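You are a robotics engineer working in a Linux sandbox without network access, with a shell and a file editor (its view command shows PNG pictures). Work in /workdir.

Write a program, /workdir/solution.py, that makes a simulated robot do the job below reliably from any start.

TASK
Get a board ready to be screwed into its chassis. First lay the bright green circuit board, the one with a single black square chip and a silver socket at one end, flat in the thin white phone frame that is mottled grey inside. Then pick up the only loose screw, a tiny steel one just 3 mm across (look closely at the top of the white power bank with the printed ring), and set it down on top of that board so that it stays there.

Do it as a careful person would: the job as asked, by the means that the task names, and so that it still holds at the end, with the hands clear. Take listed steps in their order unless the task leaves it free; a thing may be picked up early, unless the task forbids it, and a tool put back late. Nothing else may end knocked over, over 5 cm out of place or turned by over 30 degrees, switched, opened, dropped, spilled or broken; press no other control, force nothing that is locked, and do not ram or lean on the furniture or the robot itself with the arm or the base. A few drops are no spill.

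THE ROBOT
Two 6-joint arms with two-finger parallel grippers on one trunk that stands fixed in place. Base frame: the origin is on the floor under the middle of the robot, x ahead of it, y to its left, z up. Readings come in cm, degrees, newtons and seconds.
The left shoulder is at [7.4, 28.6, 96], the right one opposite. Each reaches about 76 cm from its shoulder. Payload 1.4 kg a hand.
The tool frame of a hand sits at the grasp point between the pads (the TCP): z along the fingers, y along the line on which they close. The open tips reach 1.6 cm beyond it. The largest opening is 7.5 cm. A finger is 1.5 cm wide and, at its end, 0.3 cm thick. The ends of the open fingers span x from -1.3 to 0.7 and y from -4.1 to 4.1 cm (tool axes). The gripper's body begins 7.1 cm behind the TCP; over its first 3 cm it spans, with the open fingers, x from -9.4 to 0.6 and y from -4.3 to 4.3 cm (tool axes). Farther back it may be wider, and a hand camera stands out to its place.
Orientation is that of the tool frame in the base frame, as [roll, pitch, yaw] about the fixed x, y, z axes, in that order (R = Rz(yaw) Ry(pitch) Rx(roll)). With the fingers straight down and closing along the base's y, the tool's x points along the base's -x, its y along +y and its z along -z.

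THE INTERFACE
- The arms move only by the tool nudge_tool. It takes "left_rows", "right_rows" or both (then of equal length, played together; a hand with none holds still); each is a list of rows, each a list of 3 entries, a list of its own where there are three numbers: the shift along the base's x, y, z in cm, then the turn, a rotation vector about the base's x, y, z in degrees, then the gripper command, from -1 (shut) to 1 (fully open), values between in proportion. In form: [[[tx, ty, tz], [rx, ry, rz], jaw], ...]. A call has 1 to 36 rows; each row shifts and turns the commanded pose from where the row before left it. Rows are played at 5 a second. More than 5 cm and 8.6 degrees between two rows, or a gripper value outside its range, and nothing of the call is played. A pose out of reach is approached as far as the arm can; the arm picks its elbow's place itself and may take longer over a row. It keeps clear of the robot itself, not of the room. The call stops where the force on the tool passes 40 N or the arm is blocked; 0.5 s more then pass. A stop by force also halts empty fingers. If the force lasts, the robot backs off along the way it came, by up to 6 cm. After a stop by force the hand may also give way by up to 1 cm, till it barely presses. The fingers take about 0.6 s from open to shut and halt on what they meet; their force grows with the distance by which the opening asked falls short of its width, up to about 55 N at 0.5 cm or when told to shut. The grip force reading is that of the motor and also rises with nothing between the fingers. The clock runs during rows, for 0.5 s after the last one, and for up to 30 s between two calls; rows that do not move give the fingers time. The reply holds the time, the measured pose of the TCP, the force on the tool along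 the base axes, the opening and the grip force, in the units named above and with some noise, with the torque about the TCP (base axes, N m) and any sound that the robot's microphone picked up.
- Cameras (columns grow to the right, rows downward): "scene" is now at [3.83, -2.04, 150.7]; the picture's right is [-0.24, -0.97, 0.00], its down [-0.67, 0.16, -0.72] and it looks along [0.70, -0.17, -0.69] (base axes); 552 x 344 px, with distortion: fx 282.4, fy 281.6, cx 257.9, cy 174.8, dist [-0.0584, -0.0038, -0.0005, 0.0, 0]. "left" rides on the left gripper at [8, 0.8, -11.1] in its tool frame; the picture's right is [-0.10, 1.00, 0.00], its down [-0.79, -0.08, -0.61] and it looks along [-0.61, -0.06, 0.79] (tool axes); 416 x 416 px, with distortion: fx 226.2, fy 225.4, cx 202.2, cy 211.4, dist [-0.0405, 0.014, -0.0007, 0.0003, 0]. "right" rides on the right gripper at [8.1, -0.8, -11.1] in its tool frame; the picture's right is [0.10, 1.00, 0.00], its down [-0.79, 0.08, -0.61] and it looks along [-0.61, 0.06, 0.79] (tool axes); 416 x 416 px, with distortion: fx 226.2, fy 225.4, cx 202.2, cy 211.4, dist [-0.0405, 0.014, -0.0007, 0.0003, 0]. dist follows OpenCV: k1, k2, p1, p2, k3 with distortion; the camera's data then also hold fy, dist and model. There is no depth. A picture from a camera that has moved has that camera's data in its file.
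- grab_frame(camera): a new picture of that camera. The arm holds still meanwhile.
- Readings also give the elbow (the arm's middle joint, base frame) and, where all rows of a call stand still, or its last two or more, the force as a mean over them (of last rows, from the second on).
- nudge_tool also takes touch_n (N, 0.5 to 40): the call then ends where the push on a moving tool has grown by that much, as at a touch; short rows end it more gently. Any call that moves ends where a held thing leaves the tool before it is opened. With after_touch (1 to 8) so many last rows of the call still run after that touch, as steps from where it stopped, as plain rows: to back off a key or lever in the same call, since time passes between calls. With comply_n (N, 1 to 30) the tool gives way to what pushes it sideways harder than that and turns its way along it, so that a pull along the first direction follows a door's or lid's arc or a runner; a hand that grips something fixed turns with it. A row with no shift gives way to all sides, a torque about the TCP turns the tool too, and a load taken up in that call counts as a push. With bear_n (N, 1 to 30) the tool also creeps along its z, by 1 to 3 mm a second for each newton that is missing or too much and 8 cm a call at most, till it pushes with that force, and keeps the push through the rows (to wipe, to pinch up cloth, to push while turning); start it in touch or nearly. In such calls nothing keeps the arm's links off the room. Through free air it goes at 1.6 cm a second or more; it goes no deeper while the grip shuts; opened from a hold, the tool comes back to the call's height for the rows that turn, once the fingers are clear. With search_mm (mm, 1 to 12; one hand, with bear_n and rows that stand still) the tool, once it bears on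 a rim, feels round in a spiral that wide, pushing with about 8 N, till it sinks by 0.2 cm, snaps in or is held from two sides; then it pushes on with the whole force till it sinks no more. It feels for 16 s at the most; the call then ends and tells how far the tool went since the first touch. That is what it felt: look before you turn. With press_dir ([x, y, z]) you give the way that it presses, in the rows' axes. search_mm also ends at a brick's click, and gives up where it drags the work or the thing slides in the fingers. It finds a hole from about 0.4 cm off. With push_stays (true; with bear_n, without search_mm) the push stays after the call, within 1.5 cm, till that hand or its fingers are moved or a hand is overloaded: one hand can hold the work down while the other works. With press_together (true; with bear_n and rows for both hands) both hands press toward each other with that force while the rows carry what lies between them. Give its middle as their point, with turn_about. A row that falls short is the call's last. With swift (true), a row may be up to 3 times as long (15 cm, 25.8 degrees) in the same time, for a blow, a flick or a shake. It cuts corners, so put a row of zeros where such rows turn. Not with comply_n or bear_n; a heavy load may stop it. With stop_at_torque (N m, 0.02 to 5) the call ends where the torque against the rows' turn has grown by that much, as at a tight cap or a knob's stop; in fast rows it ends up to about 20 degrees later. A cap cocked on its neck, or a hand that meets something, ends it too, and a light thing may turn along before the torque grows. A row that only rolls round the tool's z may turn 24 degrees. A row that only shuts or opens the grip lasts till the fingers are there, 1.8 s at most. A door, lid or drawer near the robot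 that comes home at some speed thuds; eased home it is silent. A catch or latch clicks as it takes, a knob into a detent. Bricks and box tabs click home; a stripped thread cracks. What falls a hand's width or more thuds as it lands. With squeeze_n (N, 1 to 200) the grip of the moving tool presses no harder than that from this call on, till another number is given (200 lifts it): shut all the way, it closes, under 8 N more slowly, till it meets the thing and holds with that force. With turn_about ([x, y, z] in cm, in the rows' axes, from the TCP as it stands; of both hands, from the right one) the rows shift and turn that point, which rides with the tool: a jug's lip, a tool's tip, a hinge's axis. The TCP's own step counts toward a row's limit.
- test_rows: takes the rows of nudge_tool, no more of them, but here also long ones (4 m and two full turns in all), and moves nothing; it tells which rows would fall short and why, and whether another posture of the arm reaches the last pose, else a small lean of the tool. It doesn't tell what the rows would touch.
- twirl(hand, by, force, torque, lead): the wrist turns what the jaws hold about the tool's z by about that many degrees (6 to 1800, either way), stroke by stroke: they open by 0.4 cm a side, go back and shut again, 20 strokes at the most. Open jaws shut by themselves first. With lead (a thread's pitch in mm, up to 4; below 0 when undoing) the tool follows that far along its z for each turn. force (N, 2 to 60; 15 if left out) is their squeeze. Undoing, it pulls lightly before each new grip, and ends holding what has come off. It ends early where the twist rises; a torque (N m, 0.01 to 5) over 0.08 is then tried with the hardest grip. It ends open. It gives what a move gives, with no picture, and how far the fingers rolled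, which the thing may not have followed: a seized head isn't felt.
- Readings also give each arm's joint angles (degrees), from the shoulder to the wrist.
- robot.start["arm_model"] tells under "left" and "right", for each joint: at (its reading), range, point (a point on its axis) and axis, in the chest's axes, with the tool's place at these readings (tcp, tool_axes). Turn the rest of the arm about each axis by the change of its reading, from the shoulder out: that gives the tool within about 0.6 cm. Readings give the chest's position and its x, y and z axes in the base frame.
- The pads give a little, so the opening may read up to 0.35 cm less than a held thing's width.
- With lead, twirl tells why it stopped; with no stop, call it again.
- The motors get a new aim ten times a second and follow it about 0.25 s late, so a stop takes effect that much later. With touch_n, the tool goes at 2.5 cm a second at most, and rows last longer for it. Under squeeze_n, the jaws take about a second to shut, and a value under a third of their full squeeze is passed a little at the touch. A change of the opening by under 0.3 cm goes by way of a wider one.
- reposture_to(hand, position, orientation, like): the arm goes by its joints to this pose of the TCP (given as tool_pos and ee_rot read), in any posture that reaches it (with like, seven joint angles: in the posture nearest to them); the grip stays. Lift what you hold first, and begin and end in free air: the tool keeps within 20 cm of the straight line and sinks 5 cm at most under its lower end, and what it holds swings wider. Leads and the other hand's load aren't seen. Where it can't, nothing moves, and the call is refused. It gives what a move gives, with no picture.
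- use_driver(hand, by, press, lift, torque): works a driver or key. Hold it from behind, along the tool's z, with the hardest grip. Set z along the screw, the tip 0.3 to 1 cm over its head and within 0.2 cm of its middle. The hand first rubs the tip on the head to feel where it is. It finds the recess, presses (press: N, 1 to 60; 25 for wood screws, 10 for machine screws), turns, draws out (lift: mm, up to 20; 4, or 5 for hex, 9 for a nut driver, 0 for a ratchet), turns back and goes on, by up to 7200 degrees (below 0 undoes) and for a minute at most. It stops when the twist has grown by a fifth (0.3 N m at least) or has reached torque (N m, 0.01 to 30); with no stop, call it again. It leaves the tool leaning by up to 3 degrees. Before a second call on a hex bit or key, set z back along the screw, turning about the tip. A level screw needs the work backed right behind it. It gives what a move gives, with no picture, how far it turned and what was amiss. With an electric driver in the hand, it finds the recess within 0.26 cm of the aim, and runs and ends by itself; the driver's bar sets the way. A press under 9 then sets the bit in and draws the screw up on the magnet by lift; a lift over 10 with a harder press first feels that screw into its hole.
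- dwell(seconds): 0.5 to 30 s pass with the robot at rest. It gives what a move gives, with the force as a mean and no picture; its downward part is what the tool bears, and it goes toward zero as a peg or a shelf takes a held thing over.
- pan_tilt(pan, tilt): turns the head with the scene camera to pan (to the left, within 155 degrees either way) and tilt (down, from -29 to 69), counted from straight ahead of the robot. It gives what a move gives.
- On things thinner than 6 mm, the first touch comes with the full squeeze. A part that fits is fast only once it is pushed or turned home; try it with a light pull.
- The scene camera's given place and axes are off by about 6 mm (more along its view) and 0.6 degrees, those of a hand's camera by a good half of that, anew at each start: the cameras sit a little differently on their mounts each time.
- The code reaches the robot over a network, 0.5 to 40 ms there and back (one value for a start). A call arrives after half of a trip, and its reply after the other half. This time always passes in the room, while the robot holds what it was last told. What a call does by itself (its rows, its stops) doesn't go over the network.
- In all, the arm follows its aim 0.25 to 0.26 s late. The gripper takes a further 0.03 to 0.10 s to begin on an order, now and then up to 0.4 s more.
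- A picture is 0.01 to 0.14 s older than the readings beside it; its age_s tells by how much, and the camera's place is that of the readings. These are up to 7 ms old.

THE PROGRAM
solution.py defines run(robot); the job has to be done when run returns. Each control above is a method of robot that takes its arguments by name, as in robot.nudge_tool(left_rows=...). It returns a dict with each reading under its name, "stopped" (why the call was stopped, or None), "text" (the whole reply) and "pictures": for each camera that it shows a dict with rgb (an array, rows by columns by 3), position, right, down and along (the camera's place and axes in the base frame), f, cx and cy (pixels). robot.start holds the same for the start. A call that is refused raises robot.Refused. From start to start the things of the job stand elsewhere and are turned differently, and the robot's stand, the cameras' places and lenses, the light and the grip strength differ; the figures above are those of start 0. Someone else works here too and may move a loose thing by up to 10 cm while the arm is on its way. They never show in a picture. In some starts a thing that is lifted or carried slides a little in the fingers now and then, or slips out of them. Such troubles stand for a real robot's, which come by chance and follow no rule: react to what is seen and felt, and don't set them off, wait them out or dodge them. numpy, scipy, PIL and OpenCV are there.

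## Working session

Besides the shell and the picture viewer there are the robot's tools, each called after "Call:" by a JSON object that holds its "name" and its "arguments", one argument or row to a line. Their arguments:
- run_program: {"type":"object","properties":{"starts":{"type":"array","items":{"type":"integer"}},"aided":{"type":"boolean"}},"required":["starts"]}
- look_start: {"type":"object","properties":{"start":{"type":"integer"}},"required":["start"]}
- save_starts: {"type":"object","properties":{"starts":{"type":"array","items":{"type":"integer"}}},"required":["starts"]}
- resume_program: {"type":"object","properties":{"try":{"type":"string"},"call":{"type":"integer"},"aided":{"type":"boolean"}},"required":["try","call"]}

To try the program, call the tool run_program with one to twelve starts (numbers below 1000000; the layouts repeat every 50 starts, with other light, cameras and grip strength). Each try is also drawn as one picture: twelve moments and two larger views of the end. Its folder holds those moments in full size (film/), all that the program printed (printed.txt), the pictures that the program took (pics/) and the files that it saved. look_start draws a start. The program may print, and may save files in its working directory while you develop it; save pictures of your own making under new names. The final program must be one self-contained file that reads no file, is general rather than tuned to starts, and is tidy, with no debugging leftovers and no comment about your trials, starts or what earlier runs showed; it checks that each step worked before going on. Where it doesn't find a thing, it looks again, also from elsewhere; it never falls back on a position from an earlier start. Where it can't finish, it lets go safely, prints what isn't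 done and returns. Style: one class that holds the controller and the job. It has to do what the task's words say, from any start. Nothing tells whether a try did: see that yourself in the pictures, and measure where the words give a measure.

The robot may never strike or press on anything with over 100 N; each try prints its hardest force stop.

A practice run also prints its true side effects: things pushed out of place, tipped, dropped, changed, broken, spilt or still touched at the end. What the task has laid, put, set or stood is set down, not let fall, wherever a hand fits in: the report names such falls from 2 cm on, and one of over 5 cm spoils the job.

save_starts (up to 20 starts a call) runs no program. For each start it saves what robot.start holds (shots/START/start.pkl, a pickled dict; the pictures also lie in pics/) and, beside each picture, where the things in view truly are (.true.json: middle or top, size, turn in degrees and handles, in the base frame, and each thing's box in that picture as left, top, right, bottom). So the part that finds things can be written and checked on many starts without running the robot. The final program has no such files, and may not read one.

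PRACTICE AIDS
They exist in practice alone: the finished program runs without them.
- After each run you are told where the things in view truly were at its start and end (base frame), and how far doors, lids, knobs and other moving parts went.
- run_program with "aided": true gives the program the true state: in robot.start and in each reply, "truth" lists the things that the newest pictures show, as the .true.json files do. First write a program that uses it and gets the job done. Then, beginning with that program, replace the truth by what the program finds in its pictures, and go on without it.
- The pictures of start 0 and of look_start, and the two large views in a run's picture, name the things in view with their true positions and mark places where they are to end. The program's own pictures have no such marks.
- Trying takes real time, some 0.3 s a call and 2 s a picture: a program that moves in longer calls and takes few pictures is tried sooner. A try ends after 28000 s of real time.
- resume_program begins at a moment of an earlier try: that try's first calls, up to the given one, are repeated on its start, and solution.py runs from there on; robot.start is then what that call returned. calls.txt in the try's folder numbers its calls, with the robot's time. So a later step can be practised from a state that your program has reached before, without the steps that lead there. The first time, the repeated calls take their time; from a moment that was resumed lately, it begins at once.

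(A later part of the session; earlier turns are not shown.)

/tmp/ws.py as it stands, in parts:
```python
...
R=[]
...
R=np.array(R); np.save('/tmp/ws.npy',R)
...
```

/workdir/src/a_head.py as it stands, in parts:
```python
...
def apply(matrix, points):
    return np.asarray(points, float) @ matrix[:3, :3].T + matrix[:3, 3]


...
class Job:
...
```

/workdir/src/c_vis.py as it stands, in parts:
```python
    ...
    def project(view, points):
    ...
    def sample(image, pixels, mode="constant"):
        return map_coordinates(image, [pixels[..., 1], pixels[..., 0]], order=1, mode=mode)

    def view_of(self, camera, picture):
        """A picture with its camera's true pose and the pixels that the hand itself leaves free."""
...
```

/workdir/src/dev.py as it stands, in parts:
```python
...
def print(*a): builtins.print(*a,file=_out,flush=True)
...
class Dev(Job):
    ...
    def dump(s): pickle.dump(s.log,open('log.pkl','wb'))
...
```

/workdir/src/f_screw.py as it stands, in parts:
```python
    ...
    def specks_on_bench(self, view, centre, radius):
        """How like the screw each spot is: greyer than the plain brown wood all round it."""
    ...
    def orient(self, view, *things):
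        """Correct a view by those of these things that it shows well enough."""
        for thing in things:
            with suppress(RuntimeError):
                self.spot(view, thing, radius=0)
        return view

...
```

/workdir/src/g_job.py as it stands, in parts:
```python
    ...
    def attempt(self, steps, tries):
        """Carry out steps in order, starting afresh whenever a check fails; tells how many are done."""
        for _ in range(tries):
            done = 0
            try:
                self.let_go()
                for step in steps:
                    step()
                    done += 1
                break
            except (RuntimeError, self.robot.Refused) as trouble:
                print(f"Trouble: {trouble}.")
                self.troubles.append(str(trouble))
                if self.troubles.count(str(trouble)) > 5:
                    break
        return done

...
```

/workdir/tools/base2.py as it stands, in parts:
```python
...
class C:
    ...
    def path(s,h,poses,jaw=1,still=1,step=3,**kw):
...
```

```bash
cd /workdir && for n in 4 7 9; do echo "== t$n"; cat /tmp/t$n.py | head -50; done; grep -h "set_jaw" /tmp/t1[0-7].py | head -20
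```

```text
== t4
def tr(j):
    t=j.truth.get('tiny loose screw'); return t and (t['centre'],t['tilt'])
def body(j):
    j.get_ready(); j.survey(); h='left'; a=j.arms[h]
    rng=np.random.default_rng(int(j.places['board'][0,3]*100))
    v=j.inspect(h,BANK,ahead=(1.5,0,7),yaw=0,least_lean=18)
    c=j.places['power bank'][:3,3]+[0,0,1.8]; j.screw=c+[0,1.9,0]
    def find():
        j.travel(h,resting_pose(c+[5,0,3],0,34)); S=j.sight_screw(j.look(h)); print('FOUND',S,tr(j)); return S
    j.set_jaw(h,4); S=find()
    def easy(S,lean):
        while j.strain(h,resting_pose(S,j.bearing(h,S),lean),5)>2: lean+=2
        return lean
    for n in range(12):
      try:
        lean=easy(S,[8,16,24][n%3]); yaw=j.bearing(h,S); dx=rng.uniform(0,.3); loc=None
        def sight(touching=False):
            nonlocal S,loc
            v=j.look(h); S=j.sight_screw(v,touching)
            if touching:
                low=apply(v.hand,TIP_CORNERS)[:,2].min(); loc=np.r_[apply(inverse(v.hand),np.r_[S[:2],low+.15])[:2],low-S[2]]
            return resting_pose(S,yaw,lean)@pose((dx,0,0))
        j.set_jaw(h,4)
        T=j.approach(h,resting_pose(S,yaw,lean),(3,),sight)
        j.land(h,T,(0.3,0.6),0.8,lambda:sight(True))
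        j.set_jaw(h,0.9); mode=n%4; R=[]; t0=j.state['clock']
        g=lambda:R.append((j.state['left_opening'],j.state['left_finger_force']))
        if mode==0: j.set_jaw(h,0,squeeze_n=4)
        if mode==1: j.set_jaw(h,0,squeeze_n=1.5); g(); j.set_jaw(h,0,squeeze_n=6)
        if mode==2: j.set_jaw(h,0.45,squeeze_n=200); g(); j.set_jaw(h,0.06)
        if mode==3:
            rows=[[[0,0,0],[0,0,0],2*o/7.5-1] for o in np.linspace(.85,.04,14)]; j.state=j.robot.nudge_tool(left_rows=rows,squeeze_n=200); a.jaw=rows[-1][2]
        g(); F=j.state['left_ft_force']; dt=j.state['clock']-t0
        try:
            j.lift(h,1.5); g(); 
            P=c+[rng.uniform(-1,1),rng.uniform(-1,4),0]; l2=easy(P,lean)
            T=resting_pose(P,j.bearing(h,P),l2); j.travel(h,raised(T,2))
            j.land(h,T,(1,1),0.8); g()
        except RuntimeError as e: print('SLIP',e)
        w=j.where(h)[:3,3]; j.set_jaw(h,1.7); j.lift(h,3); j.screw=np.r_[w[:2],77.8]
        S0=S; S=find()
        print('CYCLE lean %d loc %s mode %d'%(lean,loc,mode),R,'Fz %.0f dt %.1f'%(F[2],dt),'moved %.1f off %.1f tilt'%(np.linalg.norm(S-S0),np.linalg.norm((S-w)[:2])),tr(j) and tr(j)[1])
      except RuntimeError as e: print('TROUBLE',e); j.lift(h,3); S=find()
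    j.withdraw()
def run(robot): guarded(robot,body)
== t7
def body(j):
    j.get_ready(); j.survey(); h='right' if j.places['power bank'][1,3]<12.5 else 'left'; a=j.arms[h]
    rng=np.random.default_rng(int(j.places['board'][0,3]*100))
    G=lambda:'%.2f/%.0f'%(j.state[h+'_opening'],j.state[h+'_finger_force'])
    for o in (.24,.2,.17,.14,.11):
        R=[]
        for k in range(4):
            j.set_jaw(h,.9,squeeze_n=200); j.set_jaw(h,o); R.append(G())
        print('AIR',h,o,*R)
    j.set_jaw(h,7.5); j.find_screw(); j.inspect(h,BANK)
    for n in range(18):
      try:
        lean=[6,18,30,38][n%4]; S=j.screw.copy()
        while lean<47 and j.strain(h,resting_pose(S,j.bearing(h,S),lean),3)>2: lean+=2
        yaw=j.bearing(h,S); loc=None; dx=-rng.uniform(-.15,.25)
        def sight(touching=False):
            nonlocal S,loc
            v=j.look(h); S=j.sight_screw(v,touching)
            if touching:
                low=apply(v.hand,TIP_CORNERS)[:,2].min(); loc=np.r_[apply(inverse(v.hand),np.r_[S[:2],low+.15])[:2],low-S[2]]
            return resting_pose(S,yaw,lean)@pose((dx,0,0))
        j.set_jaw(h,3)
        T=j.approach(h,resting_pose(S,yaw,lean),(3,),sight)
        j.land(h,T,(0.25,0.4),0.8,lambda:sight(True)); R=[]; idx=len(j.log)-1; z0=j.reading(h)
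        for press in (0,.7,.7):
            j.set_jaw(h,.9)
            if press: j.play(h,[j.swung(h,a.aim,-press)],speed=2.5)
            j.set_jaw(h,.21); R.append(G()+'(%.2f %.2f %.2f)'%tuple(apply(inverse(z0),j.reading(h)[:3,3])))
        held=j.state[h+'_finger_force']>2.5
        j.look(h)
        if held and n>=7:
            a.load=SCREW; j.rise(h); R.append('up '+G()); j.look(h)
            P=apply(j.places['power bank'],(0,0,1.8))+[rng.uniform(-1.3,1.3),rng.uniform(5.3,6.8) if h=='left' else rng.uniform(-1.8,-.8),0]; l2=min(lean+int(rng.choice([0,20,40])),46)
            while j.strain(h,resting_pose(P,j.bearing(h,P),l2),3)>2 and l2<46: l2+=2
            T=resting_pose(P,j.bearing(h,P),l2); j.travel(h,raised(T,2)); j.land(h,T,(1,1),0.8); R.append('put %d '%l2+G())
            j.screw=np.r_[j.where(h)[:2,3],77.8]; a.load=None
        else: j.play(h,[j.swung(h,a.aim,1.4)],speed=2.5)
        j.set_jaw(h,1.7); j.lift(h,3); t=j.truth.get('tiny loose screw')
        print('CYCLE',h[0],'lean',lean,'loc',loc,'#%d'%idx,*R,t and t['tilt'])
      except RuntimeError as e:
        print('TROUBLE',e); a.load=None; j.rise(h); j.set_jaw(h,3); j.find_screw(); j.inspect(h,BANK)
        if j.support is not BANK: break
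    j.withdraw()
def run(robot): guarded(robot,body)
== t9
def rp(point,yaw,lean,x):
    hand = hand_pose(point, yaw, lean) @ pose((-x, 0, 0))
    return raised(hand, point[2] - apply(hand, TIP_CORNERS)[:, 2].min())
class Dev3(Dev):
    tilts=[]
    def look(s,c):
        v=super().look(c); t=s.truth.get('tiny loose screw')
        if t: s.tilts.append(t['tilt'])
        return v
def body(j):
    j.get_ready(); j.survey(); rng=np.random.default_rng(int(j.places['board'][0,3]*100))
    for k in range(4):
        try:
            j.let_go(); j.find_screw(); h='left'
            if not j.support: break
            j.pick_screw(h,0); j.put_screw(h,BANK,j.relay_spot(),0); j.screw,j.support=j.where(h)[:3,3],None; j.screw[2]=76
        except RuntimeError as e: print('TROUBLE0',e)
    bank=j.places['power bank']; home=min([np.array([x,y,76.]) for x in range(36,50,1) for y in range(-12,5,1)],key=lambda p:np.linalg.norm(p[:2]-[42,-3])+5*max(0,6-min(distance_outside(t,j.places[t.name],p) for t in (BANK,FRAME,BOARD))))
    h=HANDS[rng.integers(2)]; a=j.arms[h]; j.park(other_hand(h))
    G=lambda:'%.2f/%.0f'%(j.state[h+'_opening'],j.state[h+'_finger_force']); bad=0
    for n in range(16):
      try:
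        lean=[8,16,12,18][n%4]; S=j.screw.copy(); lean=max(lean,j.stance(h,S).lean); yaw=j.bearing(h,S); loc=None; x=rng.uniform(.3,.55)
        def sight(touching=False):
            nonlocal S,loc
            v=j.look(h); S=j.sight_screw(v,touching)
            if touching:
                low=apply(v.hand,TIP_CORNERS)[:,2].min(); loc=np.r_[apply(inverse(v.hand),np.r_[S[:2],low+.15])[:2],np.degrees(v.hand[2,1])]
            return rp(S,yaw,lean,x)
        j.set_jaw(h,3); j.tilts.clear()
        T=j.approach(h,rp(S,yaw,lean,x),(3,),sight)
        j.land(h,T,(0.2,0.5),0.8,lambda:sight(True)); R=[]; idx=len(j.log); t0=j.tilts[-1:] 
        for k in range(3):
            j.set_jaw(h,.9); j.set_jaw(h,.2); R.append(G())
            held=j.state[h+'_finger_force']>2.5
            if held or j.state[h+'_opening']<.22: break
        if held:
            a.load=SCREW; j.rise(h); R.append('up '+G()); j.look(h)
            P=home+[rng.uniform(-1,1),rng.uniform(-1,1),0]; l2=min(lean+int(rng.choice([20,28,36])),46)
            T=resting_pose(P,j.bearing(h,P),l2); j.travel(h,raised(T,2)); j.land(h,T,(1,1),0.8); R.append('put %d '%l2+G())
            j.screw=np.r_[j.where(h)[:2,3],76]; j.release(h)
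        else: j.look(h); j.set_jaw(h,1.5); j.lift(h,3)
        print('CYCLE',h[0],'lean',lean,'loc',loc,'#%d'%idx,'was',t0,*R)
      except RuntimeError as e:
        print('TROUBLE',e); bad+=1
        if bad>5: break
        j.set_jaw(h,1.5); a.load=None; j.rise(h); j.find_screw(); j.park(other_hand(h))
        if j.support: break
    j.withdraw()
def run(robot): guarded(robot,body,Dev3)
        j.set_jaw(h,3); j.tilts.clear()
        j.set_jaw(h,.9); z1=j.reading(h)
        try: j.set_jaw(h,0,squeeze_n=8)
        w2=j.where(h)[:3,3]; j.screw=np.r_[w2[:2],76]; a.load=SCREW; j.release(h); j.set_jaw(h,3)
        j.set_jaw(h,1.5); a.load=None; j.rise(h); j.find_screw(); j.park(other_hand(h))
        T=resting_pose(P,j.bearing(h,P),lean); j.set_jaw(h,3); j.travel(h,j.above(h,T,3))
            j.set_jaw(h,.9); d1=D(); o=j.state[h+'_opening']; j.set_jaw(h,0,squeeze_n=8)
            print('SHUT',h[0],'up %.2f'%(z1-z0)[2,3],k,d1,o,D()); j.lift(h,1.2); j.set_jaw(h,3)
        T=resting_pose(P,j.bearing(h,P),lean); j.set_jaw(h,3); j.travel(h,j.above(h,T,3))
                z1=j.reading(h); j.set_jaw(h,.9); j.set_jaw(h,0,squeeze_n=8); R.append(apply(inverse(z1),j.reading(h)[:3,3])); j.set_jaw(h,3)
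    def set_jaw(s,h,o,**k):
        try: super().set_jaw(h,o,**k)
    j.tilt=None; j.set_jaw(h,3)
    j.tilt=j.tpos=None; j.set_jaw(h,3)
        j.set_jaw(h,3); T=j.approach(h,rp(j.screw,yaw,lean,x),(3,),sight)
            T=j.land(h,T,(.15,.15),.8,lambda:sight(True)); j.set_jaw(h,.9)
            j.lift(h,1.2); j.set_jaw(h,3)
        try: j.set_jaw(h,0,squeeze_n=sq)
    def set_jaw(s,h,o,**k):
        try: super().set_jaw(h,o,**k)
```

```bash
cd /workdir && for s in 064_start170 064_start174; do echo "== $s"; n=$(grep -n "CYCLE" runs/$s/out.txt | tail -2 | head -1 | cut -d: -f1); tail -n +$n runs/$s/out.txt | grep -v "poised\|trace\|spot\|TEXT" | cut -c1-190 | sed 's/board\[[^ ]*, [^ ]*, [^ ]*//' | head -60; done
```

```text
== 064_start170
CYCLE r wood L 14  X 0.31 Y 0.06 pre 0.70(11s) > 0.03/15 rise 0.03 put 22 -> tilt 0 off 1.3
    jaw 3.0 r true [42.63  3.39 80.1 ] lag [0.19 0.11 0.27] [ 0.6 -0.6  0. ] F [-1.62, -1.57, 0.93] op 3.16 0.0  810.0
  look#72 right t=813 
    specks wood 35.5@[37.9  0.4] 2.8@[40.5 -4.5] 1.7@[40.   2.5]
  look#73 right t=815 
    specks wood 32.3@[37.8  0.5] 2.8@[41.7 -0.5] 2.0@[42.  -1.9]
    down r true [37.92  0.63 76.4 ] lag [0.17 0.15 0.5 ] [ 0.5 -0.4  0. ] F [-3.0, -3.0, 2.7] op 3.02 0.0  823.7
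  look#74 right t=824 
    specks wood 24.6@[37.9  0.4] 2.0@[40.7  3.5] 1.2@[34.7  1. ]
    sighted miss [-0.52  0.18 -0.13]
    down r true [37.78  0.28 76.38] lag [0.17 0.17 0.5 ] [ 0.5 -0.5  0. ] F [-1.5, -0.4, 1.7] op 3.02 0.2  834.1
  look#75 right t=834 
    specks wood 15.4@[38.   0.4] 2.0@[41.6  3.5] 1.2@[39.8  2.5]
    sighted miss [-0.12  0.07 -0.21]
    landed miss [0.   0.09 0.23] [ 0.5 -0.5 -0.2] r true [37.78  0.28 76.38] lag [0.17 0.17 0.5 ] [ 0.5 -0.5  0. ] F [-1.5, -0.4, 1.7] op 3.02 0.2  834.1
    jaw 1.2 r true [37.77  0.37 76.36] lag [0.16 0.26 0.48] [ 0.8 -0.4 -0. ] F [-0.03, 0.08, 2.21] op 1.13 0.3  836.4
    jaw 0.7 r true [37.79  0.38 76.36] lag [0.18 0.27 0.48] [ 0.8 -0.5 -0. ] F [0.61, 1.02, 2.4] op 0.7 0.0  838.1
    jaw 0.0 r true [37.77  0.41 76.35] lag [0.16 0.29 0.47] [ 0.9 -0.4 -0. ] F [0.13, 0.51, 2.22] op 0.06 12.8  839.4
    PICKED lean 14 r true [37.77  0.41 76.35] lag [0.16 0.29 0.47] [ 0.9 -0.4 -0. ] F [0.13, 0.51, 2.22] op 0.06 12.8  839.4
  look#76 right t=844 
  look#77 right t=847 
    specks wood 3.0@[43.2  1.6] 2.8@[43.2 -4.1] 2.7@[30.9  3.6]
    jaw 7.5 r true [36.19 -1.19 83.31] lag [-0.09 -0.2  -0.71] [-0.5  0.5 -0.3] F [-1.94, -2.02, -1.52] op 7.51 0.0  848.8
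  look#78 left t=857 
  look#79 left t=860 
    specks bank 3.8@[44.  16.5] 3.4@[42.2 12.5] 2.9@[45.  15.1]
  look#80 left t=862 
  look#81 left t=865 
    specks bank 4.2@[44.6 16.8] 2.6@[44.5  6.6] 2.4@[45.9 19.8]
  look#82 left t=868 
  look#83 left t=871 
    specks bank 4.5@[45.9 20. ] 3.7@[44.7 17. ] 3.1@[43.6 12.7]
  look#84 right t=881 
    specks wood 4.5@[32.3  3.1] 4.0@[31.9 -2.5] 2.1@[32.5  4.4]
  look#85 right t=883 
    specks wood 2.1@[43.3 -5.5] 2.1@[43.2 -7.9] 1.9@[36.7 -5.9]
  look#86 left t=890 
    specks wood 1.7@[32.4  5.2] 1.3@[30.7  7.1] 1.3@[37.4  6.6]
  look#87 right t=900  screw[36.1, -1.3, 76.1]/-135.0/0
    specks wood 2.7@[52.7  0.3] 2.2@[46.3 -0. ] 2.1@[43.1  3.8]
  look#88 right t=904 
    specks wood 3.2@[ 32.2 -12.6] 2.3@[31.8 -6.1] 2.2@[31.7 -8.1]
  look#89 left t=912 
    specks wood 1.8@[29.   5.4] 1.3@[29.2  7.3] 1.1@[27.7  5.8]
  look#90 right t=921  screw[36.1, -1.3, 76.1]/-135.0/0
    specks wood 3.7@[ 49.1 -10.4] 3.5@[46.2 -7.9] 2.8@[49.9 -7.1]
  look#91 left t=930  screw[36.1, -1.3, 76.1]/-135.0/0
    specks wood 1.1@[49.5  6.8] 0.8@[49.8 10.4] 0.8@[54.4 17. ]
  look#92 left t=934  screw[36.1, -1.3, 76.1]/-135.0/0
    specks wood 1.4@[31.6 27.1] 1.1@[33.2 23.8] 1.0@[38.2 23.9]
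  look#93 right t=943 
    specks wood 1.6@[64.5 -4.6] 1.5@[62.2  0.1] 1.4@[65.  -0.3]
  look#94 right t=946 
    specks wood 3.9@[ 53.7 -24.1] 3.2@[ 51.9 -27.2] 3.0@[ 45.1 -24.5]
  look#95 left t=954 
    specks wood 1.2@[44.1 25.3] 0.9@[52.3 24.6] 0.9@[44.1 26.8]
  look#96 right t=964 
    specks wood 4.3@[ 65.2 -12.7] 2.8@[ 63.  -11.1] 1.6@[ 56.8 -16.2]
  look#97 left t=973 
    specks wood 1.6@[65.8 13.6] 1.4@[54.  13.6] 1.3@[52.4  9.4]
== 064_start174
CYCLE r wood  X -0.03 Y 0.03 pre 0.74(3s) > 0.00/0 rise 0.08 FAIL the_fingers_missed_the_screw -> tilt 0 off 0.4
    jaw 7.5 r true [50.05 -2.12 80.02] lag [-0.27 -0.14 -0.68] [-0.4  0.7 -0. ] F [0.27, 0.36, -1.89] op 7.49 0.1  449.6
    jaw 3.0 l true [27.28 39.67 92.69] lag [ 0.28 -0.33 -0.31] [-0.1 -0.1 -0. ] F [0.68, -0.26, -0.29] op 3.17 0.0  461.4
  look#58 left t=468  screw[44.1, -5.7, 76.1]/-103.0/0
    specks wood 20.8@[44.5 -5.6] 1.3@[ 48.2 -10.1] 1.3@[ 44.2 -10. ]
    down l true [44.76 -5.76 76.59] lag [ 0.2  -0.15  0.59] [-0.4 -0.5 -0. ] F [-6.0, 4.2, 1.9] op 3.01 0.1  480.1
  look#59 left t=480  screw[44.1, -5.7, 76.1]/-103.0/0
    specks wood 19.6@[44.5 -5.6] 1.6@[42.8 -1.6] 1.3@[48.7 -8.5]
    sighted miss [-0.83  0.01 -0.2 ]
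    down l true [44.2  -5.41 76.59] lag [ 0.17 -0.16  0.58] [-0.3 -0.3 -0. ] F [-4.8, 4.0, 2.1] op 3.01 0.1  497.4
  look#60 left t=497  screw[44.1, -5.7, 76.1]/-103.0/0
    specks wood 16.5@[44.5 -5.7] 1.5@[42.9 -4.3] 1.4@[41.9 -8.6]
    sighted miss [-0.23  0.03 -0.37]
    landed miss [ 0.11 -0.06  0.42] [-0.2 -0.1  0.1] l true [44.2  -5.41 76.59] lag [ 0.17 -0.16  0.58] [-0.3 -0.3 -0. ] F [-4.8, 4.0, 2.1] op 3.01 0.1  497.4
    jaw 1.2 l true [44.43 -5.5  76.59] lag [ 0.4  -0.25  0.59] [-0.4 -0.7  0.1] F [-2.23, 2.01, 1.42] op 1.22 0.1  499.5
    jaw 0.7 l true [44.5  -5.5  76.57] lag [ 0.47 -0.25  0.57] [-0.3 -0.9  0.1] F [-3.74, 3.45, 1.59] op 0.74 0.1  501.3
    jaw 3.0 l true [43.91 -6.09 76.65] lag [-0.12 -0.85  0.65] [-1.5  0.3 -0.4] F [-2.43, 0.75, 2.09] op 3.04 0.0  502.7
    down l true [44.07 -5.49 76.58] lag [ 0.28 -0.22  0.59] [-0.5 -0.5  0. ] F [-6.4, 5.9, 2.0] op 3.04 0.0  519.5
  look#61 left t=520  screw[44.1, -5.7, 76.1]/-103.0/0
    specks wood 19.0@[44.5 -5.6] 1.7@[47.3 -1.6] 1.5@[42.8 -1.6]
    sighted miss [-0.46 -0.07 -0.3 ]
    down l true [44.05 -5.32 76.58] lag [ 0.44 -0.33  0.55] [-0.5 -0.7  0. ] F [-5.7, 5.5, 1.2] op 3.04 0.1  539.8
  look#62 left t=540  screw[44.1, -5.7, 76.1]/-103.0/0
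    specks wood 19.2@[44.5 -5.7] 1.6@[41.  -4.5] 1.5@[47.4 -1.7]
    sighted miss [-0.34  0.04 -0.33]
    down l true [43.78 -5.23 76.7 ] lag [ 0.36 -0.33  0.68] [-0.7 -0.8 -0.1] F [-7.0, 5.4, 1.7] op 3.04 0.1  556.8
  look#63 left t=557  screw[44.1, -5.7, 76.1]/-103.0/0
    specks wood 17.6@[44.5 -5.8] 2.1@[41.  -4.3] 1.5@[47.4 -1.5]
    sighted miss [-0.21 -0.01 -0.51]
    landed miss [ 0.04 -0.05  0.54] [-0.6 -0.7 -0.4] l true [43.78 -5.23 76.71] lag [ 0.36 -0.33  0.68] [-0.7 -0.8 -0.1] F [-7.0, 5.4, 1.7] op 3.04 0.1  556.8
    jaw 1.2 l true [43.9  -5.21 76.58] lag [ 0.48 -0.31  0.55] [-0.5 -1.  -0.1] F [-3.59, 3.52, 1.55] op 1.15 0.1  559.2
    jaw 0.7 l true [43.86 -5.33 76.58] lag [ 0.44 -0.43  0.55] [-0.5 -1.  -0.1] F [-1.51, 1.29, 2.33] op 0.8 0.0  561.1
    jaw 0.0 l true [43.92 -5.26 76.57] lag [ 0.5  -0.36  0.54] [-0.4 -0.9 -0.1] F [-3.32, 2.93, 1.78] op 0.0 0.1  562.4
    jaw 0.7 l true [43.93 -5.25 76.56] lag [ 0.51 -0.35  0.53] [-0.3 -0.9 -0.1] F [-5.07, 4.81, 1.5] op 0.61 0.0  563.7
    jaw 7.5 l true [45.52 -6.63 79.72] lag [ 0.05 -0.04 -0.98] [ 0.4  0.5 -0.1] F [3.13, -2.77, -1.29] op 7.49 0.2  569.1
  look#64 right t=582 
    specks wood 5.8@[44.6 -6. ] 1.9@[51.3 -4.5] 1.9@[42.3 -2.1]
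  look#65 left t=591 
  look#66 left t=593 
    specks bank 2.9@[49.2  2.8] 2.8@[51.3 10.5] 2.6@[47.4 12.4]
  look#67 left t=596 
  look#68 left t=598 
    specks bank 3.3@[46.9  8.1] 3.1@[49.5  2.4] 3.0@[48.3  8.1]
  look#69 left t=601 
  look#70 left t=604 
    specks bank 4.3@[50.1 15.3] 2.5@[49.  12.5] 2.1@[48.8  8.5]
  look#71 right t=614 
    specks wood 1.8@[39.5 -3.6] 1.8@[40.3 -7.7] 1.5@[34.6 -2.8]
  look#72 right t=617 
    specks wood 2.3@[ 38.5 -10. ] 2.2@[ 48.7 -23.2] 1.8@[ 43.8 -22. ]
  look#73 left t=625 
    specks wood 1.5@[39.9  5.7] 1.5@[42.4  2.3] 1.3@[42.1 -1.3]
  look#74 right t=636 
    specks wood 1.3@[50.8 -3.9] 1.2@[51.2 -7.6] 1.0@[58.6 -2.2]
  look#75 right t=641 
    specks wood 1.0@[ 30.4 -23. ] 1.0@[ 30.  -21.4] 0.9@[ 27.8 -10.2]
  look#76 left t=648 
    specks wood 2.5@[37.4  0.9] 1.7@[35.5  2.8] 1.6@[34.   1.9]
  look#77 right t=657  screw[44.4, -5.8, 76.1]/-39.0/115
    specks wood 1.3@[ 57.3 -19.2] 1.3@[ 48.9 -20.8] 1.2@[ 54.5 -11.4]
```

```bash
cd /workdir && cat /tmp/m1.py; cat tools/evw.py | head -60
```

```text
import cv2,sys,numpy as np
d=sys.argv[1]; ims=[]
for a in sys.argv[2:]:
    n,*r=a.split(':')
    im=cv2.imread(f'/workdir/runs/{d}/pics/{n}.png')
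    if r:
        x,y,w=map(int,r[0].split(',')); im=im[max(0,y-w):y+w,max(0,x-w):x+w]
    im=cv2.resize(im,(520,520),interpolation=cv2.INTER_CUBIC)
    cv2.putText(im,n,(5,15),0,.5,(0,255,255),1); ims.append(im)
while len(ims)%3: ims.append(ims[0]*0)
cv2.imwrite('/workdir/view/a.png',np.vstack([np.hstack(ims[i:i+3]) for i in range(0,len(ims),3)]))
import sys; sys.path.insert(0,'/workdir/tools')
from evb import *
def two(k):
    d=D[k]; v=prep(d); c=apply(v.camera,(0,-.45,1))-v.camera[:3,3]; c=v.camera[:3,3]+c*(76-v.camera[2,3])/c[2]
    t=d['last'] and d['last']['centre']; s=d['screw'] if d['screw'] is not None else t
    on=s is not None and s[2]<76.5
    try: P,S=J.specks_on_bench(v,c,7.5)
    except RuntimeError: return None
    dist=np.linalg.norm((P-s)[...,:2],axis=-1) if on else S*0+99
    r=.5 if d['screw'] is not None and d['ok'] else 2.5
    G=S*(dist>r+.3); g=np.unravel_index(G.argmax(),G.shape)
    return k,S[dist<r].max() if (dist<.3).any() else None,G.max(),P[g][:2],P[g][:2]-d['places']['power bank'][:2,3]
if __name__=='__main__':
    K=[k for k,d in enumerate(D) if not d['ok'] or d['v'].pivot[2]>81 or (d['screw'] is not None and d['screw'][2]<77)]
    with Pool() as p: R=[r for r in p.map(two,K) if r]
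    print(len(R),'ghost pct',np.percentile([r[2] for r in R],[50,75,90,95,98,100]))
    for r in R:
        if r[1] is not None: print('T',r[0],D[r[0]]['run'][1:],D[r[0]]['i'],'%.1f'%r[1],'op',D[r[0]]['op'],D[r[0]]['screw'] is not None,'h%.1f'%(D[r[0]]['v'].pivot[2]-76),end=' | ')
    print()
    for r in sorted(R,key=lambda r:-r[2])[:16]: print('G',r[0],D[r[0]]['run'],D[r[0]]['i'],'%.1f'%r[2],r[3],r[4])
```

```bash
cd /workdir && cat tools/evb.py | head -30; cat > tools/rv.py <<'E'
import pickle,sys,importlib.util,numpy as np,cv2,subprocess
from types import SimpleNamespace
def module(extra=''):
    src=''.join(open('/workdir/src/'+n).read() for n in ('a_head.py','b_kin.py','c_vis.py','d_find.py','e_board.py','f_screw.py','g_job.py'))
    g={}; exec(src+extra,g); return SimpleNamespace(**g)
M=module()
def job(e):
    j=M.Job.__new__(M.Job); j.state=e['state']; j.arms={h:SimpleNamespace(**{**a,'errors':list(a['errors'])}) for h,a in e['arms'].items()}
    j.places={k:v.copy() for k,v in e['places'].items()}; j.screw=e['screw']; j.support=None; j.misses=[]
    return j,j.view_of(e['cam'],e['pic'])
def load(run): return pickle.load(open('/workdir/runs/%s/log.pkl'%run,'rb'))
def crop(v,p,w=40,s=260):
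    u=M.Job.project(v,np.array(p,float)); im=cv2.getRectSubPix(v.rgb,(2*w,2*w),tuple(map(float,u)))
    return cv2.resize(im,(s,s),interpolation=cv2.INTER_CUBIC).clip(0,255).astype(np.uint8)[...,::-1].copy()
def mont(ims,n=6,f='/workdir/view/a.png'):
    while len(ims)%n: ims.append(ims[0]*0)
    cv2.imwrite(f,np.vstack([np.hstack(ims[i:i+n]) for i in range(0,len(ims),n)]))
E
cat > /tmp/v1.py <<'E'
import sys; sys.path.insert(0,'/workdir/tools')
from rv import *
ims=[]
for run,ks,p in (('064_start170',(75,77,84,85),(36.1,-1.3,76.1)),('064_start174',(63,64,71,73),(44.4,-5.8,76.1))):
    L=load(run)
    for k in ks:
        j,v=job(L[k]); j.orient(v,M.BANK,M.FRAME); im=cv2.resize(v.rgb,(390,390)).astype(np.uint8)[...,::-1].copy()
        u=j.project(v,np.array(p))*390/416; cv2.circle(im,tuple(map(int,u)),14,(0,255,255),1); ims.append(im)
mont(ims,4)
E
python3 /tmp/v1.py
```

```text
import sys; sys.path.insert(0,'/workdir/tools')
from load import *
from multiprocessing import Pool
D=pickle.load(open('/tmp/ds.pkl','rb'))
J=Job(SimpleNamespace(start=start(0)))
def prep(d):
    v=SimpleNamespace(**vars(d['v'])); v.rgb=v.rgb.astype(np.float32); v.free=v.free.astype(np.float32); J.places=d['places']; return v
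def one(k):
    d=D[k]; v=prep(d)
    try: P,S=J.specks_on_bank(v)
    except RuntimeError: return None
    dist=np.linalg.norm((P-d['screw'])[...,:2],axis=-1)
    G=S*(dist>.7); g=np.unravel_index(G.argmax(),G.shape); b=d['places']['power bank']
    if b[1,0]<0: b=b@pose(turn=(0,0,180))
    vis=J.sample(v.free,J.project(v,d['screw'][None]))[0]>.99
    return k,S[dist<.4].max(),G.max(),apply(inverse(b),P[g])[:2],apply(inverse(b),d['screw'])[:2],vis
if __name__=='__main__':
    K=[k for k,d in enumerate(D) if d['screw'] is not None and d['screw'][2]>77.3 and d['op']>1.5 and (d['ok'] or len(sys.argv)>1)]
    with Pool() as p: R=[r for r in p.map(one,K) if r]
    t=np.array([r[1] for r in R if r[5]]); g=np.array([r[2] for r in R])
    print(len(R),'true pct',np.percentile(t,[0,2,5,10,25,50]),'ghost pct',np.percentile(g,[50,75,90,95,98,100]))
    for r in sorted([r for r in R if r[5]],key=lambda r:r[1])[:22]: print('T',r[0],D[r[0]]['run'],D[r[0]]['i'],D[r[0]]['v'].name,'%.1f'%r[1],r[4],D[r[0]]['tilt'],'h %.1f'%(D[r[0]]['v'].pivot[2]-77.8))
    for r in sorted(R,key=lambda r:-r[2])[:14]: print('G',r[0],D[r[0]]['run'],D[r[0]]['i'],'%.1f'%r[2],r[3],'true %.1f'%r[1],r[4])
```

View /workdir/view/a.png

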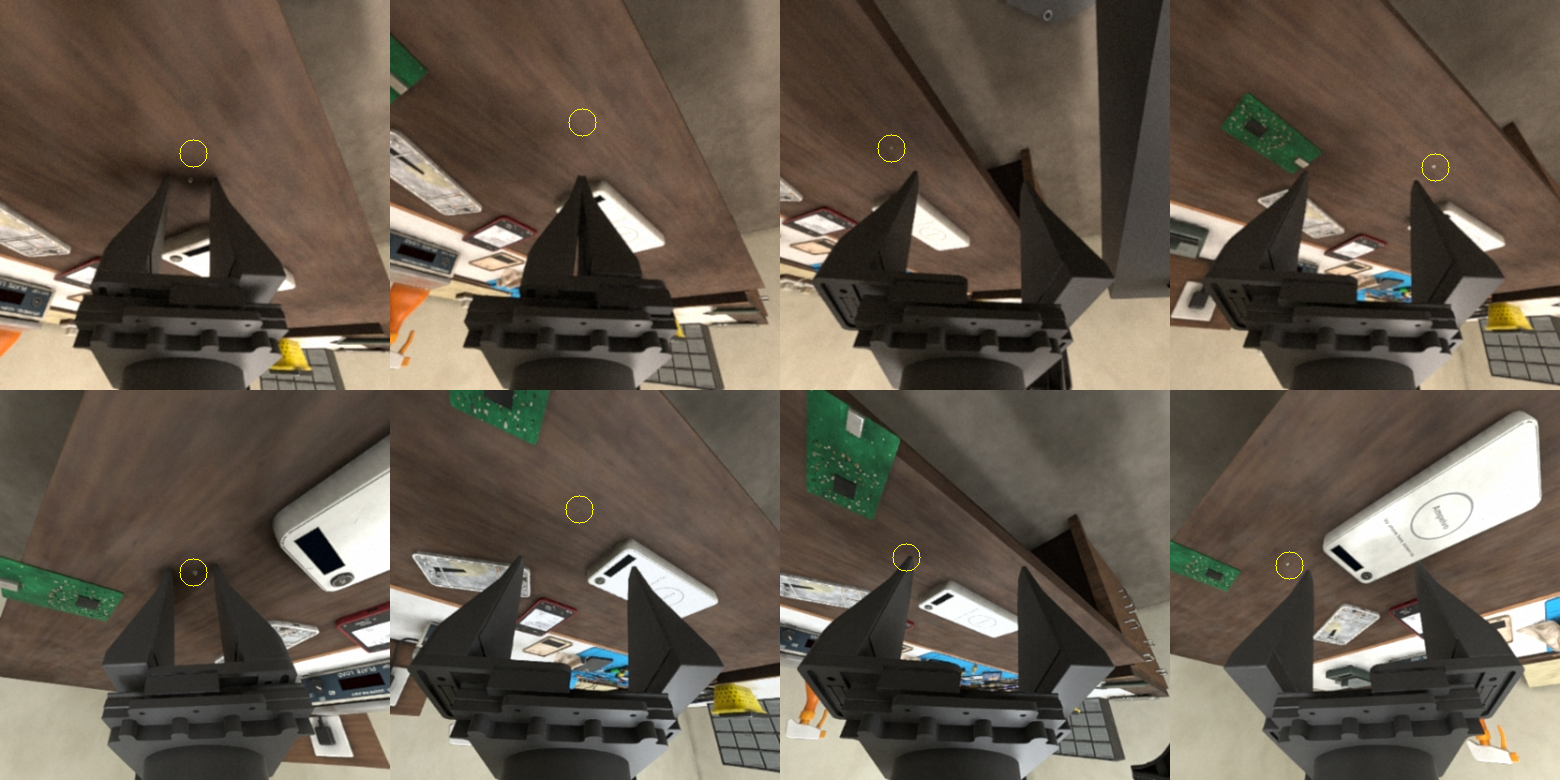

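```bash
cd /workdir && python3 - <<'E'
import sys; sys.path.insert(0,'/workdir/tools')
from rv import *
L=load('064_start170')
for k in (75,76,77,78):
    s=L[k]['state']; print(k,s['right_opening'],s['right_finger_force'],s['clock'],L[k]['arms']['right']['load'] is not None)
E
grep -n "TEXT" runs/064_start170/out.txt | tail -5; tail -n 140 runs/064_start170/calls.txt | head -60 | cut -c1-200; grep -h "slipped" runs/06[34]*/out.txt | cut -c1-200
```

```text
75 3.02 0.2 834.1 False
76 0.0 57.3 843.9 True
77 0.0 57.9 846.9 False
78 7.51 0.0 857.1 False
472 738.3 s nudge_tool
473 739.4 s nudge_tool
474 740.8 s nudge_tool
475 742.3 s nudge_tool
476 745.6 s nudge_tool
477 747.0 s nudge_tool
478 747.9 s nudge_tool
479 748.9 s nudge_tool
480 749.8 s nudge_tool
481 750.8 s nudge_tool
482 750.8 s grab_frame
483 753.0 s nudge_tool
484 754.3 s nudge_tool
485 755.5 s nudge_tool
486 756.6 s nudge_tool
487 758.0 s nudge_tool
488 759.1 s nudge_tool
489 760.4 s nudge_tool
490 761.8 s nudge_tool
491 763.1 s nudge_tool
492 765.2 s nudge_tool
493 766.9 s nudge_tool
494 766.9 s grab_frame
495 770.6 s nudge_tool
496 772.0 s nudge_tool
497 772.9 s nudge_tool
498 773.9 s nudge_tool
499 774.8 s nudge_tool
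500 775.7 s nudge_tool
501 776.9 s nudge_tool
502 778.8 s nudge_tool
503 779.8 s nudge_tool
504 782.2 s nudge_tool
505 783.7 s nudge_tool
506 789.1 s nudge_tool
507 793.4 s nudge_tool
508 793.5 s grab_frame
509 798.2 s nudge_tool
510 804.0 s nudge_tool
511 805.3 s nudge_tool
512 805.4 s grab_frame
513 810.0 s nudge_tool
514 813.1 s nudge_tool
515 813.2 s grab_frame
516 814.7 s nudge_tool
517 814.7 s grab_frame
518 818.6 s nudge_tool
519 819.9 s nudge_tool
520 820.9 s nudge_tool
521 821.8 s nudge_tool
522 822.8 s nudge_tool
523 823.7 s nudge_tool
524 823.7 s grab_frame
525 825.4 s nudge_tool
526 828.9 s nudge_tool
527 830.3 s nudge_tool
528 831.2 s nudge_tool
529 832.2 s nudge_tool
530 833.1 s nudge_tool
531 834.1 s nudge_tool
CYCLE r wood L 14  X 0.21 Y -0.14 pre 0.70(4s) > 0.06/13 rise -0.01 put 22  X 0.21 Y -0.14 pre 0.70(4s) > 0.06/13 rise -0.01 FAIL the_screw_has_slipped_from_the_fingers TROUBLE the screw is nowhere to
```

```bash
cd /workdir && for r in 048 049 050 051 052 053; do for d in runs/${r}_*; do f=$d/out.txt; [ -f $f ] || f=$d/printed.txt; echo "$(basename $d): $(grep -h "^Trouble\|^Not done" $f | sed 's/Trouble: //; s/the //g' | cut -c1-48 | tr '\n' '|')"; done; done; grep -h "^PLAN" runs/05[012]_*/out.txt | awk '{print $3, $(NF-1)}' | sort | uniq -c
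```

```text
048_start20: 
048_start21: right hand stopped: stopped in row 7 (right hand|
048_start22: 
048_start23: right hand stopped: stopped in row 11 (right han|
048_start26: 
048_start27: 
048_start30: right hand stopped: stopped in row 10 (right han|
048_start31: right hand's camera doesn't find frame.|right hand stopped: stopped in row 8 (right hand|frame is no longer where it was.|right hand stopped: stopped in row 17 (right han|
049_start70: right hand stopped: stopped in row 4 (right hand|
049_start71: right hand's camera doesn't find board.|right hand doesn't come down where it should.|screw is no longer where it was.|screw is no longer where it was.|screw is no longer where it was.|screw is nowhere to be seen.|screw is nowhere to be seen.|screw is nowhere to be seen.|screw is no longer where it was.|screw is no longer where it was.|screw is nowhere to be seen.|screw is nowhere to be seen.|screw is nowhere to be seen.|screw is no longer where it was.|screw is nowhere to be seen.|screw is nowhere to be seen.|screw is nowhere to be seen.|screw is nowhere to be seen.|screw is nowhere to be seen.|screw is nowhere to be seen.|Not done: screw isn't set on board.|
049_start72: screw is no longer where it was.|
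049_start73: 
049_start76: right hand doesn't come down where it should.|screw is no longer where it was.|screw is no longer where it was.|screw is no longer where it was.|screw is nowhere to be seen.|screw is nowhere to be seen.|screw is nowhere to be seen.|screw is nowhere to be seen.|screw is nowhere to be seen.|screw is nowhere to be seen.|Not done: screw isn't set on board.|
049_start77: fingers keep creeping away from screw.|fingers keep creeping away from screw.|fingers keep creeping away from screw.|screw is no longer where it was.|screw is nowhere to be seen.|screw is nowhere to be seen.|screw is nowhere to be seen.|screw is no longer where it was.|screw is nowhere to be seen.|screw is nowhere to be seen.|screw is nowhere to be seen.|Not done: screw isn't set on board.|
049_start80: right hand stopped: stopped in row 7 (right hand|screw is nowhere to be seen.|screw is no longer where it was.|screw is nowhere to be seen.|screw is nowhere to be seen.|screw is nowhere to be seen.|screw is nowhere to be seen.|screw is nowhere to be seen.|Not done: screw isn't set on board.|
049_start81: fingers missed screw.|fingers keep creeping away from screw.|fingers keep creeping away from screw.|fingers keep creeping away from screw.|fingers keep creeping away from screw.|fingers keep creeping away from screw.|fingers keep creeping away from screw.|Not done: screw isn't set on board.|
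050_start121: fingers missed screw.|
050_start127: 
050_start130: right hand stopped: stopped in row 8 (right hand|right hand stopped: stopped in row 7 (right hand|
050_start131: right hand stopped: stopped in row 15 (right han|screw is no longer where it was.|screw is no longer where it was.|screw is no longer where it was.|screw is no longer where it was.|screw is no longer where it was.|screw is no longer where it was.|Not done: screw isn't set on board.|
050_start82: fingers missed screw.|fingers missed screw.|
050_start83: 
050_start84: 
050_start85: right hand stopped: stopped in row 4 (right hand|
050_start86: screw is no longer where it was.|screw is no longer where it was.|fingers missed screw.|
050_start87: left hand can't reach down there.|left hand stopped: stopped in row 20 (left hand)|fingers missed screw.|
050_start88: right hand stopped: stopped in row 8 (right hand|
050_start89: 
051_start100: 
051_start101: 
051_start106: 
051_start107: right hand can't reach its goal.|
051_start109: 
051_start110: 
051_start111: 
051_start114: right hand stopped: stopped in row 14 (right han|frame is no longer where it was.|
051_start117: right hand stopped: stopped in row 5 (right hand|
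051_start120: right hand stopped: stopped in row 2 (right hand|
051_start131: 
051_start87: right hand stopped: stopped in row 13 (right han|
052_start100: fingers missed screw.|
052_start101: 
052_start106: 
052_start107: 
052_start109: 
052_start110: fingers missed screw.|
052_start111: right hand stopped: stopped in row 15 (right han|
052_start114: right hand stopped: stopped in row 19 (right han|
052_start117: right hand stopped: stopped in row 17 (right han|
052_start120: right hand stopped: stopped in row 13 (right han|
052_start131: 
052_start87: frame is no longer where it was.|right hand stopped: stopped in row 8 (right hand|
053_start150: fingers missed screw.|
053_start151: right hand stopped: stopped in row 8 (right hand|right hand stopped: stopped in row 8 (right hand|right hand stopped: stopped in row 6 (right hand|screw is nowhere to be seen.|screw is nowhere to be seen.|screw is nowhere to be seen.|screw is nowhere to be seen.|screw is nowhere to be seen.|screw is nowhere to be seen.|Not done: screw isn't set on board.|
053_start152: 
053_start153: 
053_start154: left hand stopped: stopped in row 15 (left hand)|screw is nowhere to be seen.|screw is nowhere to be seen.|screw is nowhere to be seen.|screw is nowhere to be seen.|screw is nowhere to be seen.|screw is nowhere to be seen.|Not done: screw isn't set on board.|
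053_start155: frame is no longer where it was.|
053_start156: right hand's camera doesn't find frame.|
053_start157: 
053_start158: fingers missed screw.|
053_start159: 
053_start160: 
053_start161: 
      2 board 10)
      1 board 12)
     13 board 16)
      1 board 20)
      3 board 24)
      2 board 28)
      4 board 30)
      1 board 32)
      2 board 34)
      5 board 36)
      4 board 38)
      4 board 40)
      7 board 42)
      2 board 44)
      4 board 46)
     15 power 0)
```

```bash
cd /workdir && cat > /tmp/mk2.py <<'E'
import sys,glob,re,os; sys.path.insert(0,'/workdir/tools')
from rv import *
from multiprocessing import Pool
def one(d):
    if not os.path.exists(d+'/log.pkl'): return []
    T=open(d+'/out.txt').read().splitlines(); ks=[]; cur=None
    for l in T:
        m=re.match(r'\s+look#(\d+)',l)
        if m: cur=int(m[1])
        if 'specks wood' in l: ks.append(cur)
    if not ks: return []
    L=load(os.path.basename(d)); R=[]
    moves=[k for k,e in enumerate(L) if e['cam']!='scene' and e['state'][e['cam']+'_opening']<3.5 and e['arms'][e['cam']]['jaw']<0]
    for k in sorted(set(ks)):
        e=L[k]
        if e['state'][e['cam']+'_opening']<7: continue
        lo=max([m for m in moves if m<k],default=-1); hi=min([m for m in moves if m>k],default=len(L)-1)
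        ts=[L[i]['truth']['tiny loose screw'] for i in range(lo+1,hi+1) if 'tiny loose screw' in L[i]['truth']]
        try: j,v=job(e); j.orient(v,M.BANK,M.FRAME)
        except Exception as x: continue
        v.rgb=v.rgb.astype(np.uint8); v.free=v.free.astype(np.uint8); v.lens={a:b for a,b in v.lens.items() if a!='rgb'}; del v.green,v.brown
        R.append(dict(run=os.path.basename(d),k=k,v=v,places=j.places,truth=ts[0] if ts else None,aided=bool(e['truth'])))
    return R
with Pool() as p: R=sum(p.map(one,sorted(glob.glob('/workdir/runs/04[5-9]_*')+glob.glob('/workdir/runs/0[56]*')),1),[])
pickle.dump(R,open('/tmp/ds2.pkl','wb')); print(len(R),sum(r['truth'] is not None for r in R),sum(r['truth'] is not None and r['truth']['centre'][2]<76.5 for r in R))
E
nproc; time python3 /tmp/mk2.py
```

```text
2
929 722 686
real	1m37.374s
user	3m2.737s
sys	0m4.724s
```

```bash
cd /workdir && cat > /tmp/e2.py <<'E'
import sys; sys.path.insert(0,'/workdir/tools')
from rv import *
from multiprocessing import Pool
cv2.setNumThreads(1)
D=pickle.load(open('/tmp/ds2.pkl','rb')); J=M.Job.__new__(M.Job); RAD=float(sys.argv[1])
def one(i):
    d=D[i]; v=SimpleNamespace(**vars(d['v'])); v.rgb=v.rgb.astype(np.float32); v.free=v.free.astype(np.float32); J.places=d['places']
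    c=M.apply(v.hand,(1.5,0,8))
    try: P,S=J.specks_on_bench(v,c,RAD)
    except RuntimeError: return None
    t=d['truth']; t=t and t['centre'][2]<76.5 and t
    dist=np.linalg.norm((P-t['centre'])[...,:2],axis=-1) if t else S*0+99
    G=S*(dist>2); g=np.unravel_index(G.argmax(),G.shape)
    vis=t and (dist<.1).any() and J.sample(cv2.erode(v.free,np.ones((9,9))),J.project(v,np.array([t['centre']])))[0]>.99
    return dict(i=i,true=S[dist<1.5].max() if vis else None,ghost=G.max(),gp=P[g],gd=np.linalg.norm((P[g]-c)[:2]),td=t and np.linalg.norm((t['centre']-c)[:2]),tilt=t and t['tilt'],known=d['truth'] is not None)
if __name__=='__main__':
    with Pool() as p: R=[r for r in p.map(one,range(0,len(D),int(sys.argv[2]))) if r]
    pickle.dump(R,open('/tmp/e2.pkl','wb'))
    K=[r for r in R if r['known']]
    print(len(R),'ghost',np.percentile([r['ghost'] for r in K],[50,75,90,95,98,100]).round(1))
    for name,f in (('up',lambda r:not r['tilt']),('tipped',lambda r:r['tilt'])):
        for lo,hi in ((0,3),(3,7),(7,10),(10,20)):
            t=[r['true'] for r in R if r['true'] is not None and f(r) and lo<=r['td']<hi]
            if t: print(name,lo,hi,len(t),np.percentile(t,[0,5,10,25,50,75]).round(1))
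    for r in sorted(K,key=lambda r:-r['ghost'])[:20]: print('G',r['i'],D[r['i']]['run'],D[r['i']]['k'],'%.1f'%r['ghost'],r['gp'][:2].round(1),'%.1f'%r['gd'])
E
time python3 /tmp/e2.py 13 2
```

```text
465 ghost [ 2.2  3.   3.9  4.8 10.1 19.6]
up 0 3 21 [ 9.9 12.4 12.5 19.1 26.7 29.7]
up 3 7 2 [ 0.2  1.8  3.4  8.2 16.3 24.3]
up 7 10 2 [17.7 18.2 18.7 20.4 23.1 25.8]
up 10 20 31 [ 0.  -0.   0.   0.4  1.9 10.6]
tipped 0 3 18 [ 5.8  6.6  8.5 11.2 13.2 15.2]
tipped 3 7 1 [14.6 14.6 14.6 14.6 14.6 14.6]
tipped 7 10 9 [ 5.7  6.7  7.7  8.6 10.8 12.2]
tipped 10 20 75 [0.  0.2 0.3 1.2 4.5 9.9]
G 690 049_start80 130 19.6 [47.9  1.5] 16.1
G 706 049_start80 155 16.0 [47.9  1.5] 16.0
G 132 049_start71 189 14.1 [41.1  0.5] 12.2
G 658 049_start80 80 13.1 [47.9  1.5] 16.0
G 318 049_start71 497 11.7 [40.4  0.8] 14.4
G 106 049_start71 133 10.9 [40.4  0.8] 15.1
G 122 049_start71 170 10.8 [40.3  0.9] 15.4
G 208 049_start71 322 10.1 [41.2  0.6] 12.0
G 674 049_start80 105 10.0 [48.4  1. ] 15.8
G 178 049_start71 274 10.0 [41.2  0.6] 12.0
G 288 049_start71 449 8.8 [40.3  0.9] 14.4
G 228 049_start71 351 7.8 [40.4  0.9] 14.8
G 198 049_start71 303 7.5 [40.4  0.9] 14.9
G 162 049_start71 237 6.3 [33.8 -5.8] 8.2
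G 192 049_start71 296 5.6 [43.9 -0.2] 3.5
G 152 049_start71 218 5.4 [40.4  0.8] 15.2
G 64 049_start71 50 4.9 [52. 16.] 12.7
G 748 050_start87 34 4.8 [70.4 -2.7] 7.6
G 866 064_start170 84 4.8 [26.2  9. ] 9.2
G 226 049_start71 349 4.4 [ 58.9 -11.7] 14.0
real	1m3.616s
user	1m57.726s
sys	0m4.881s
```

```bash
cd /workdir && cat > /tmp/v2.py <<'E'
import sys; sys.path.insert(0,'/workdir/tools')
from rv import *
D=pickle.load(open('/tmp/ds2.pkl','rb')); R={r['i']:r for r in pickle.load(open('/tmp/e2.pkl','rb'))}
ims=[]
for i in (690,132,318,162,192,64):
    d=D[i]; v=d['v']; v.rgb=v.rgb.astype(np.float32); print(i,d['truth'] and (d['truth']['centre'],d['truth']['tilt']),R[i]['gp']); ims.append(crop(v,R[i]['gp']))
for i,r in R.items():
    if r['true'] is not None and r['td']<10 and r['true']<8.5:
        d=D[i]; v=d['v']; v.rgb=v.rgb.astype(np.float32); print('low',i,d['run'],d['k'],d['truth']['centre'],r['tilt'],'%.1f'%r['true']); ims.append(crop(v,d['truth']['centre']))
mont(ims[:18])
E
python3 /tmp/v2.py
```

```text
690 ([46.7, -0.1, 76.1], 0) [47.85758733  1.53582107 76.075     ]
132 ([39.4, -0.9, 76.1], 115) [41.10298937  0.51463846 76.075     ]
318 ([39.4, -0.9, 76.1], 115) [40.42995284  0.82677902 76.075     ]
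162 ([39.4, -0.9, 76.1], 115) [33.75133386 -5.79790937 76.075     ]
192 ([39.4, -0.9, 76.1], 115) [43.93390609 -0.16477471 76.075     ]
64 ([39.4, -0.9, 76.1], 115) [52.04840104 15.99522006 76.075     ]
low 100 049_start71 122 [39.4, -0.9, 76.1] 115 6.7
low 102 049_start71 129 [39.4, -0.9, 76.1] 115 8.2
low 346 049_start72 47 [38.4, -0.1, 76.1] 116 5.7
low 638 049_start80 46 [46.7, -0.1, 76.1] 0 0.2
low 894 064_start174 64 [44.4, -5.8, 76.1] 115 5.8
```

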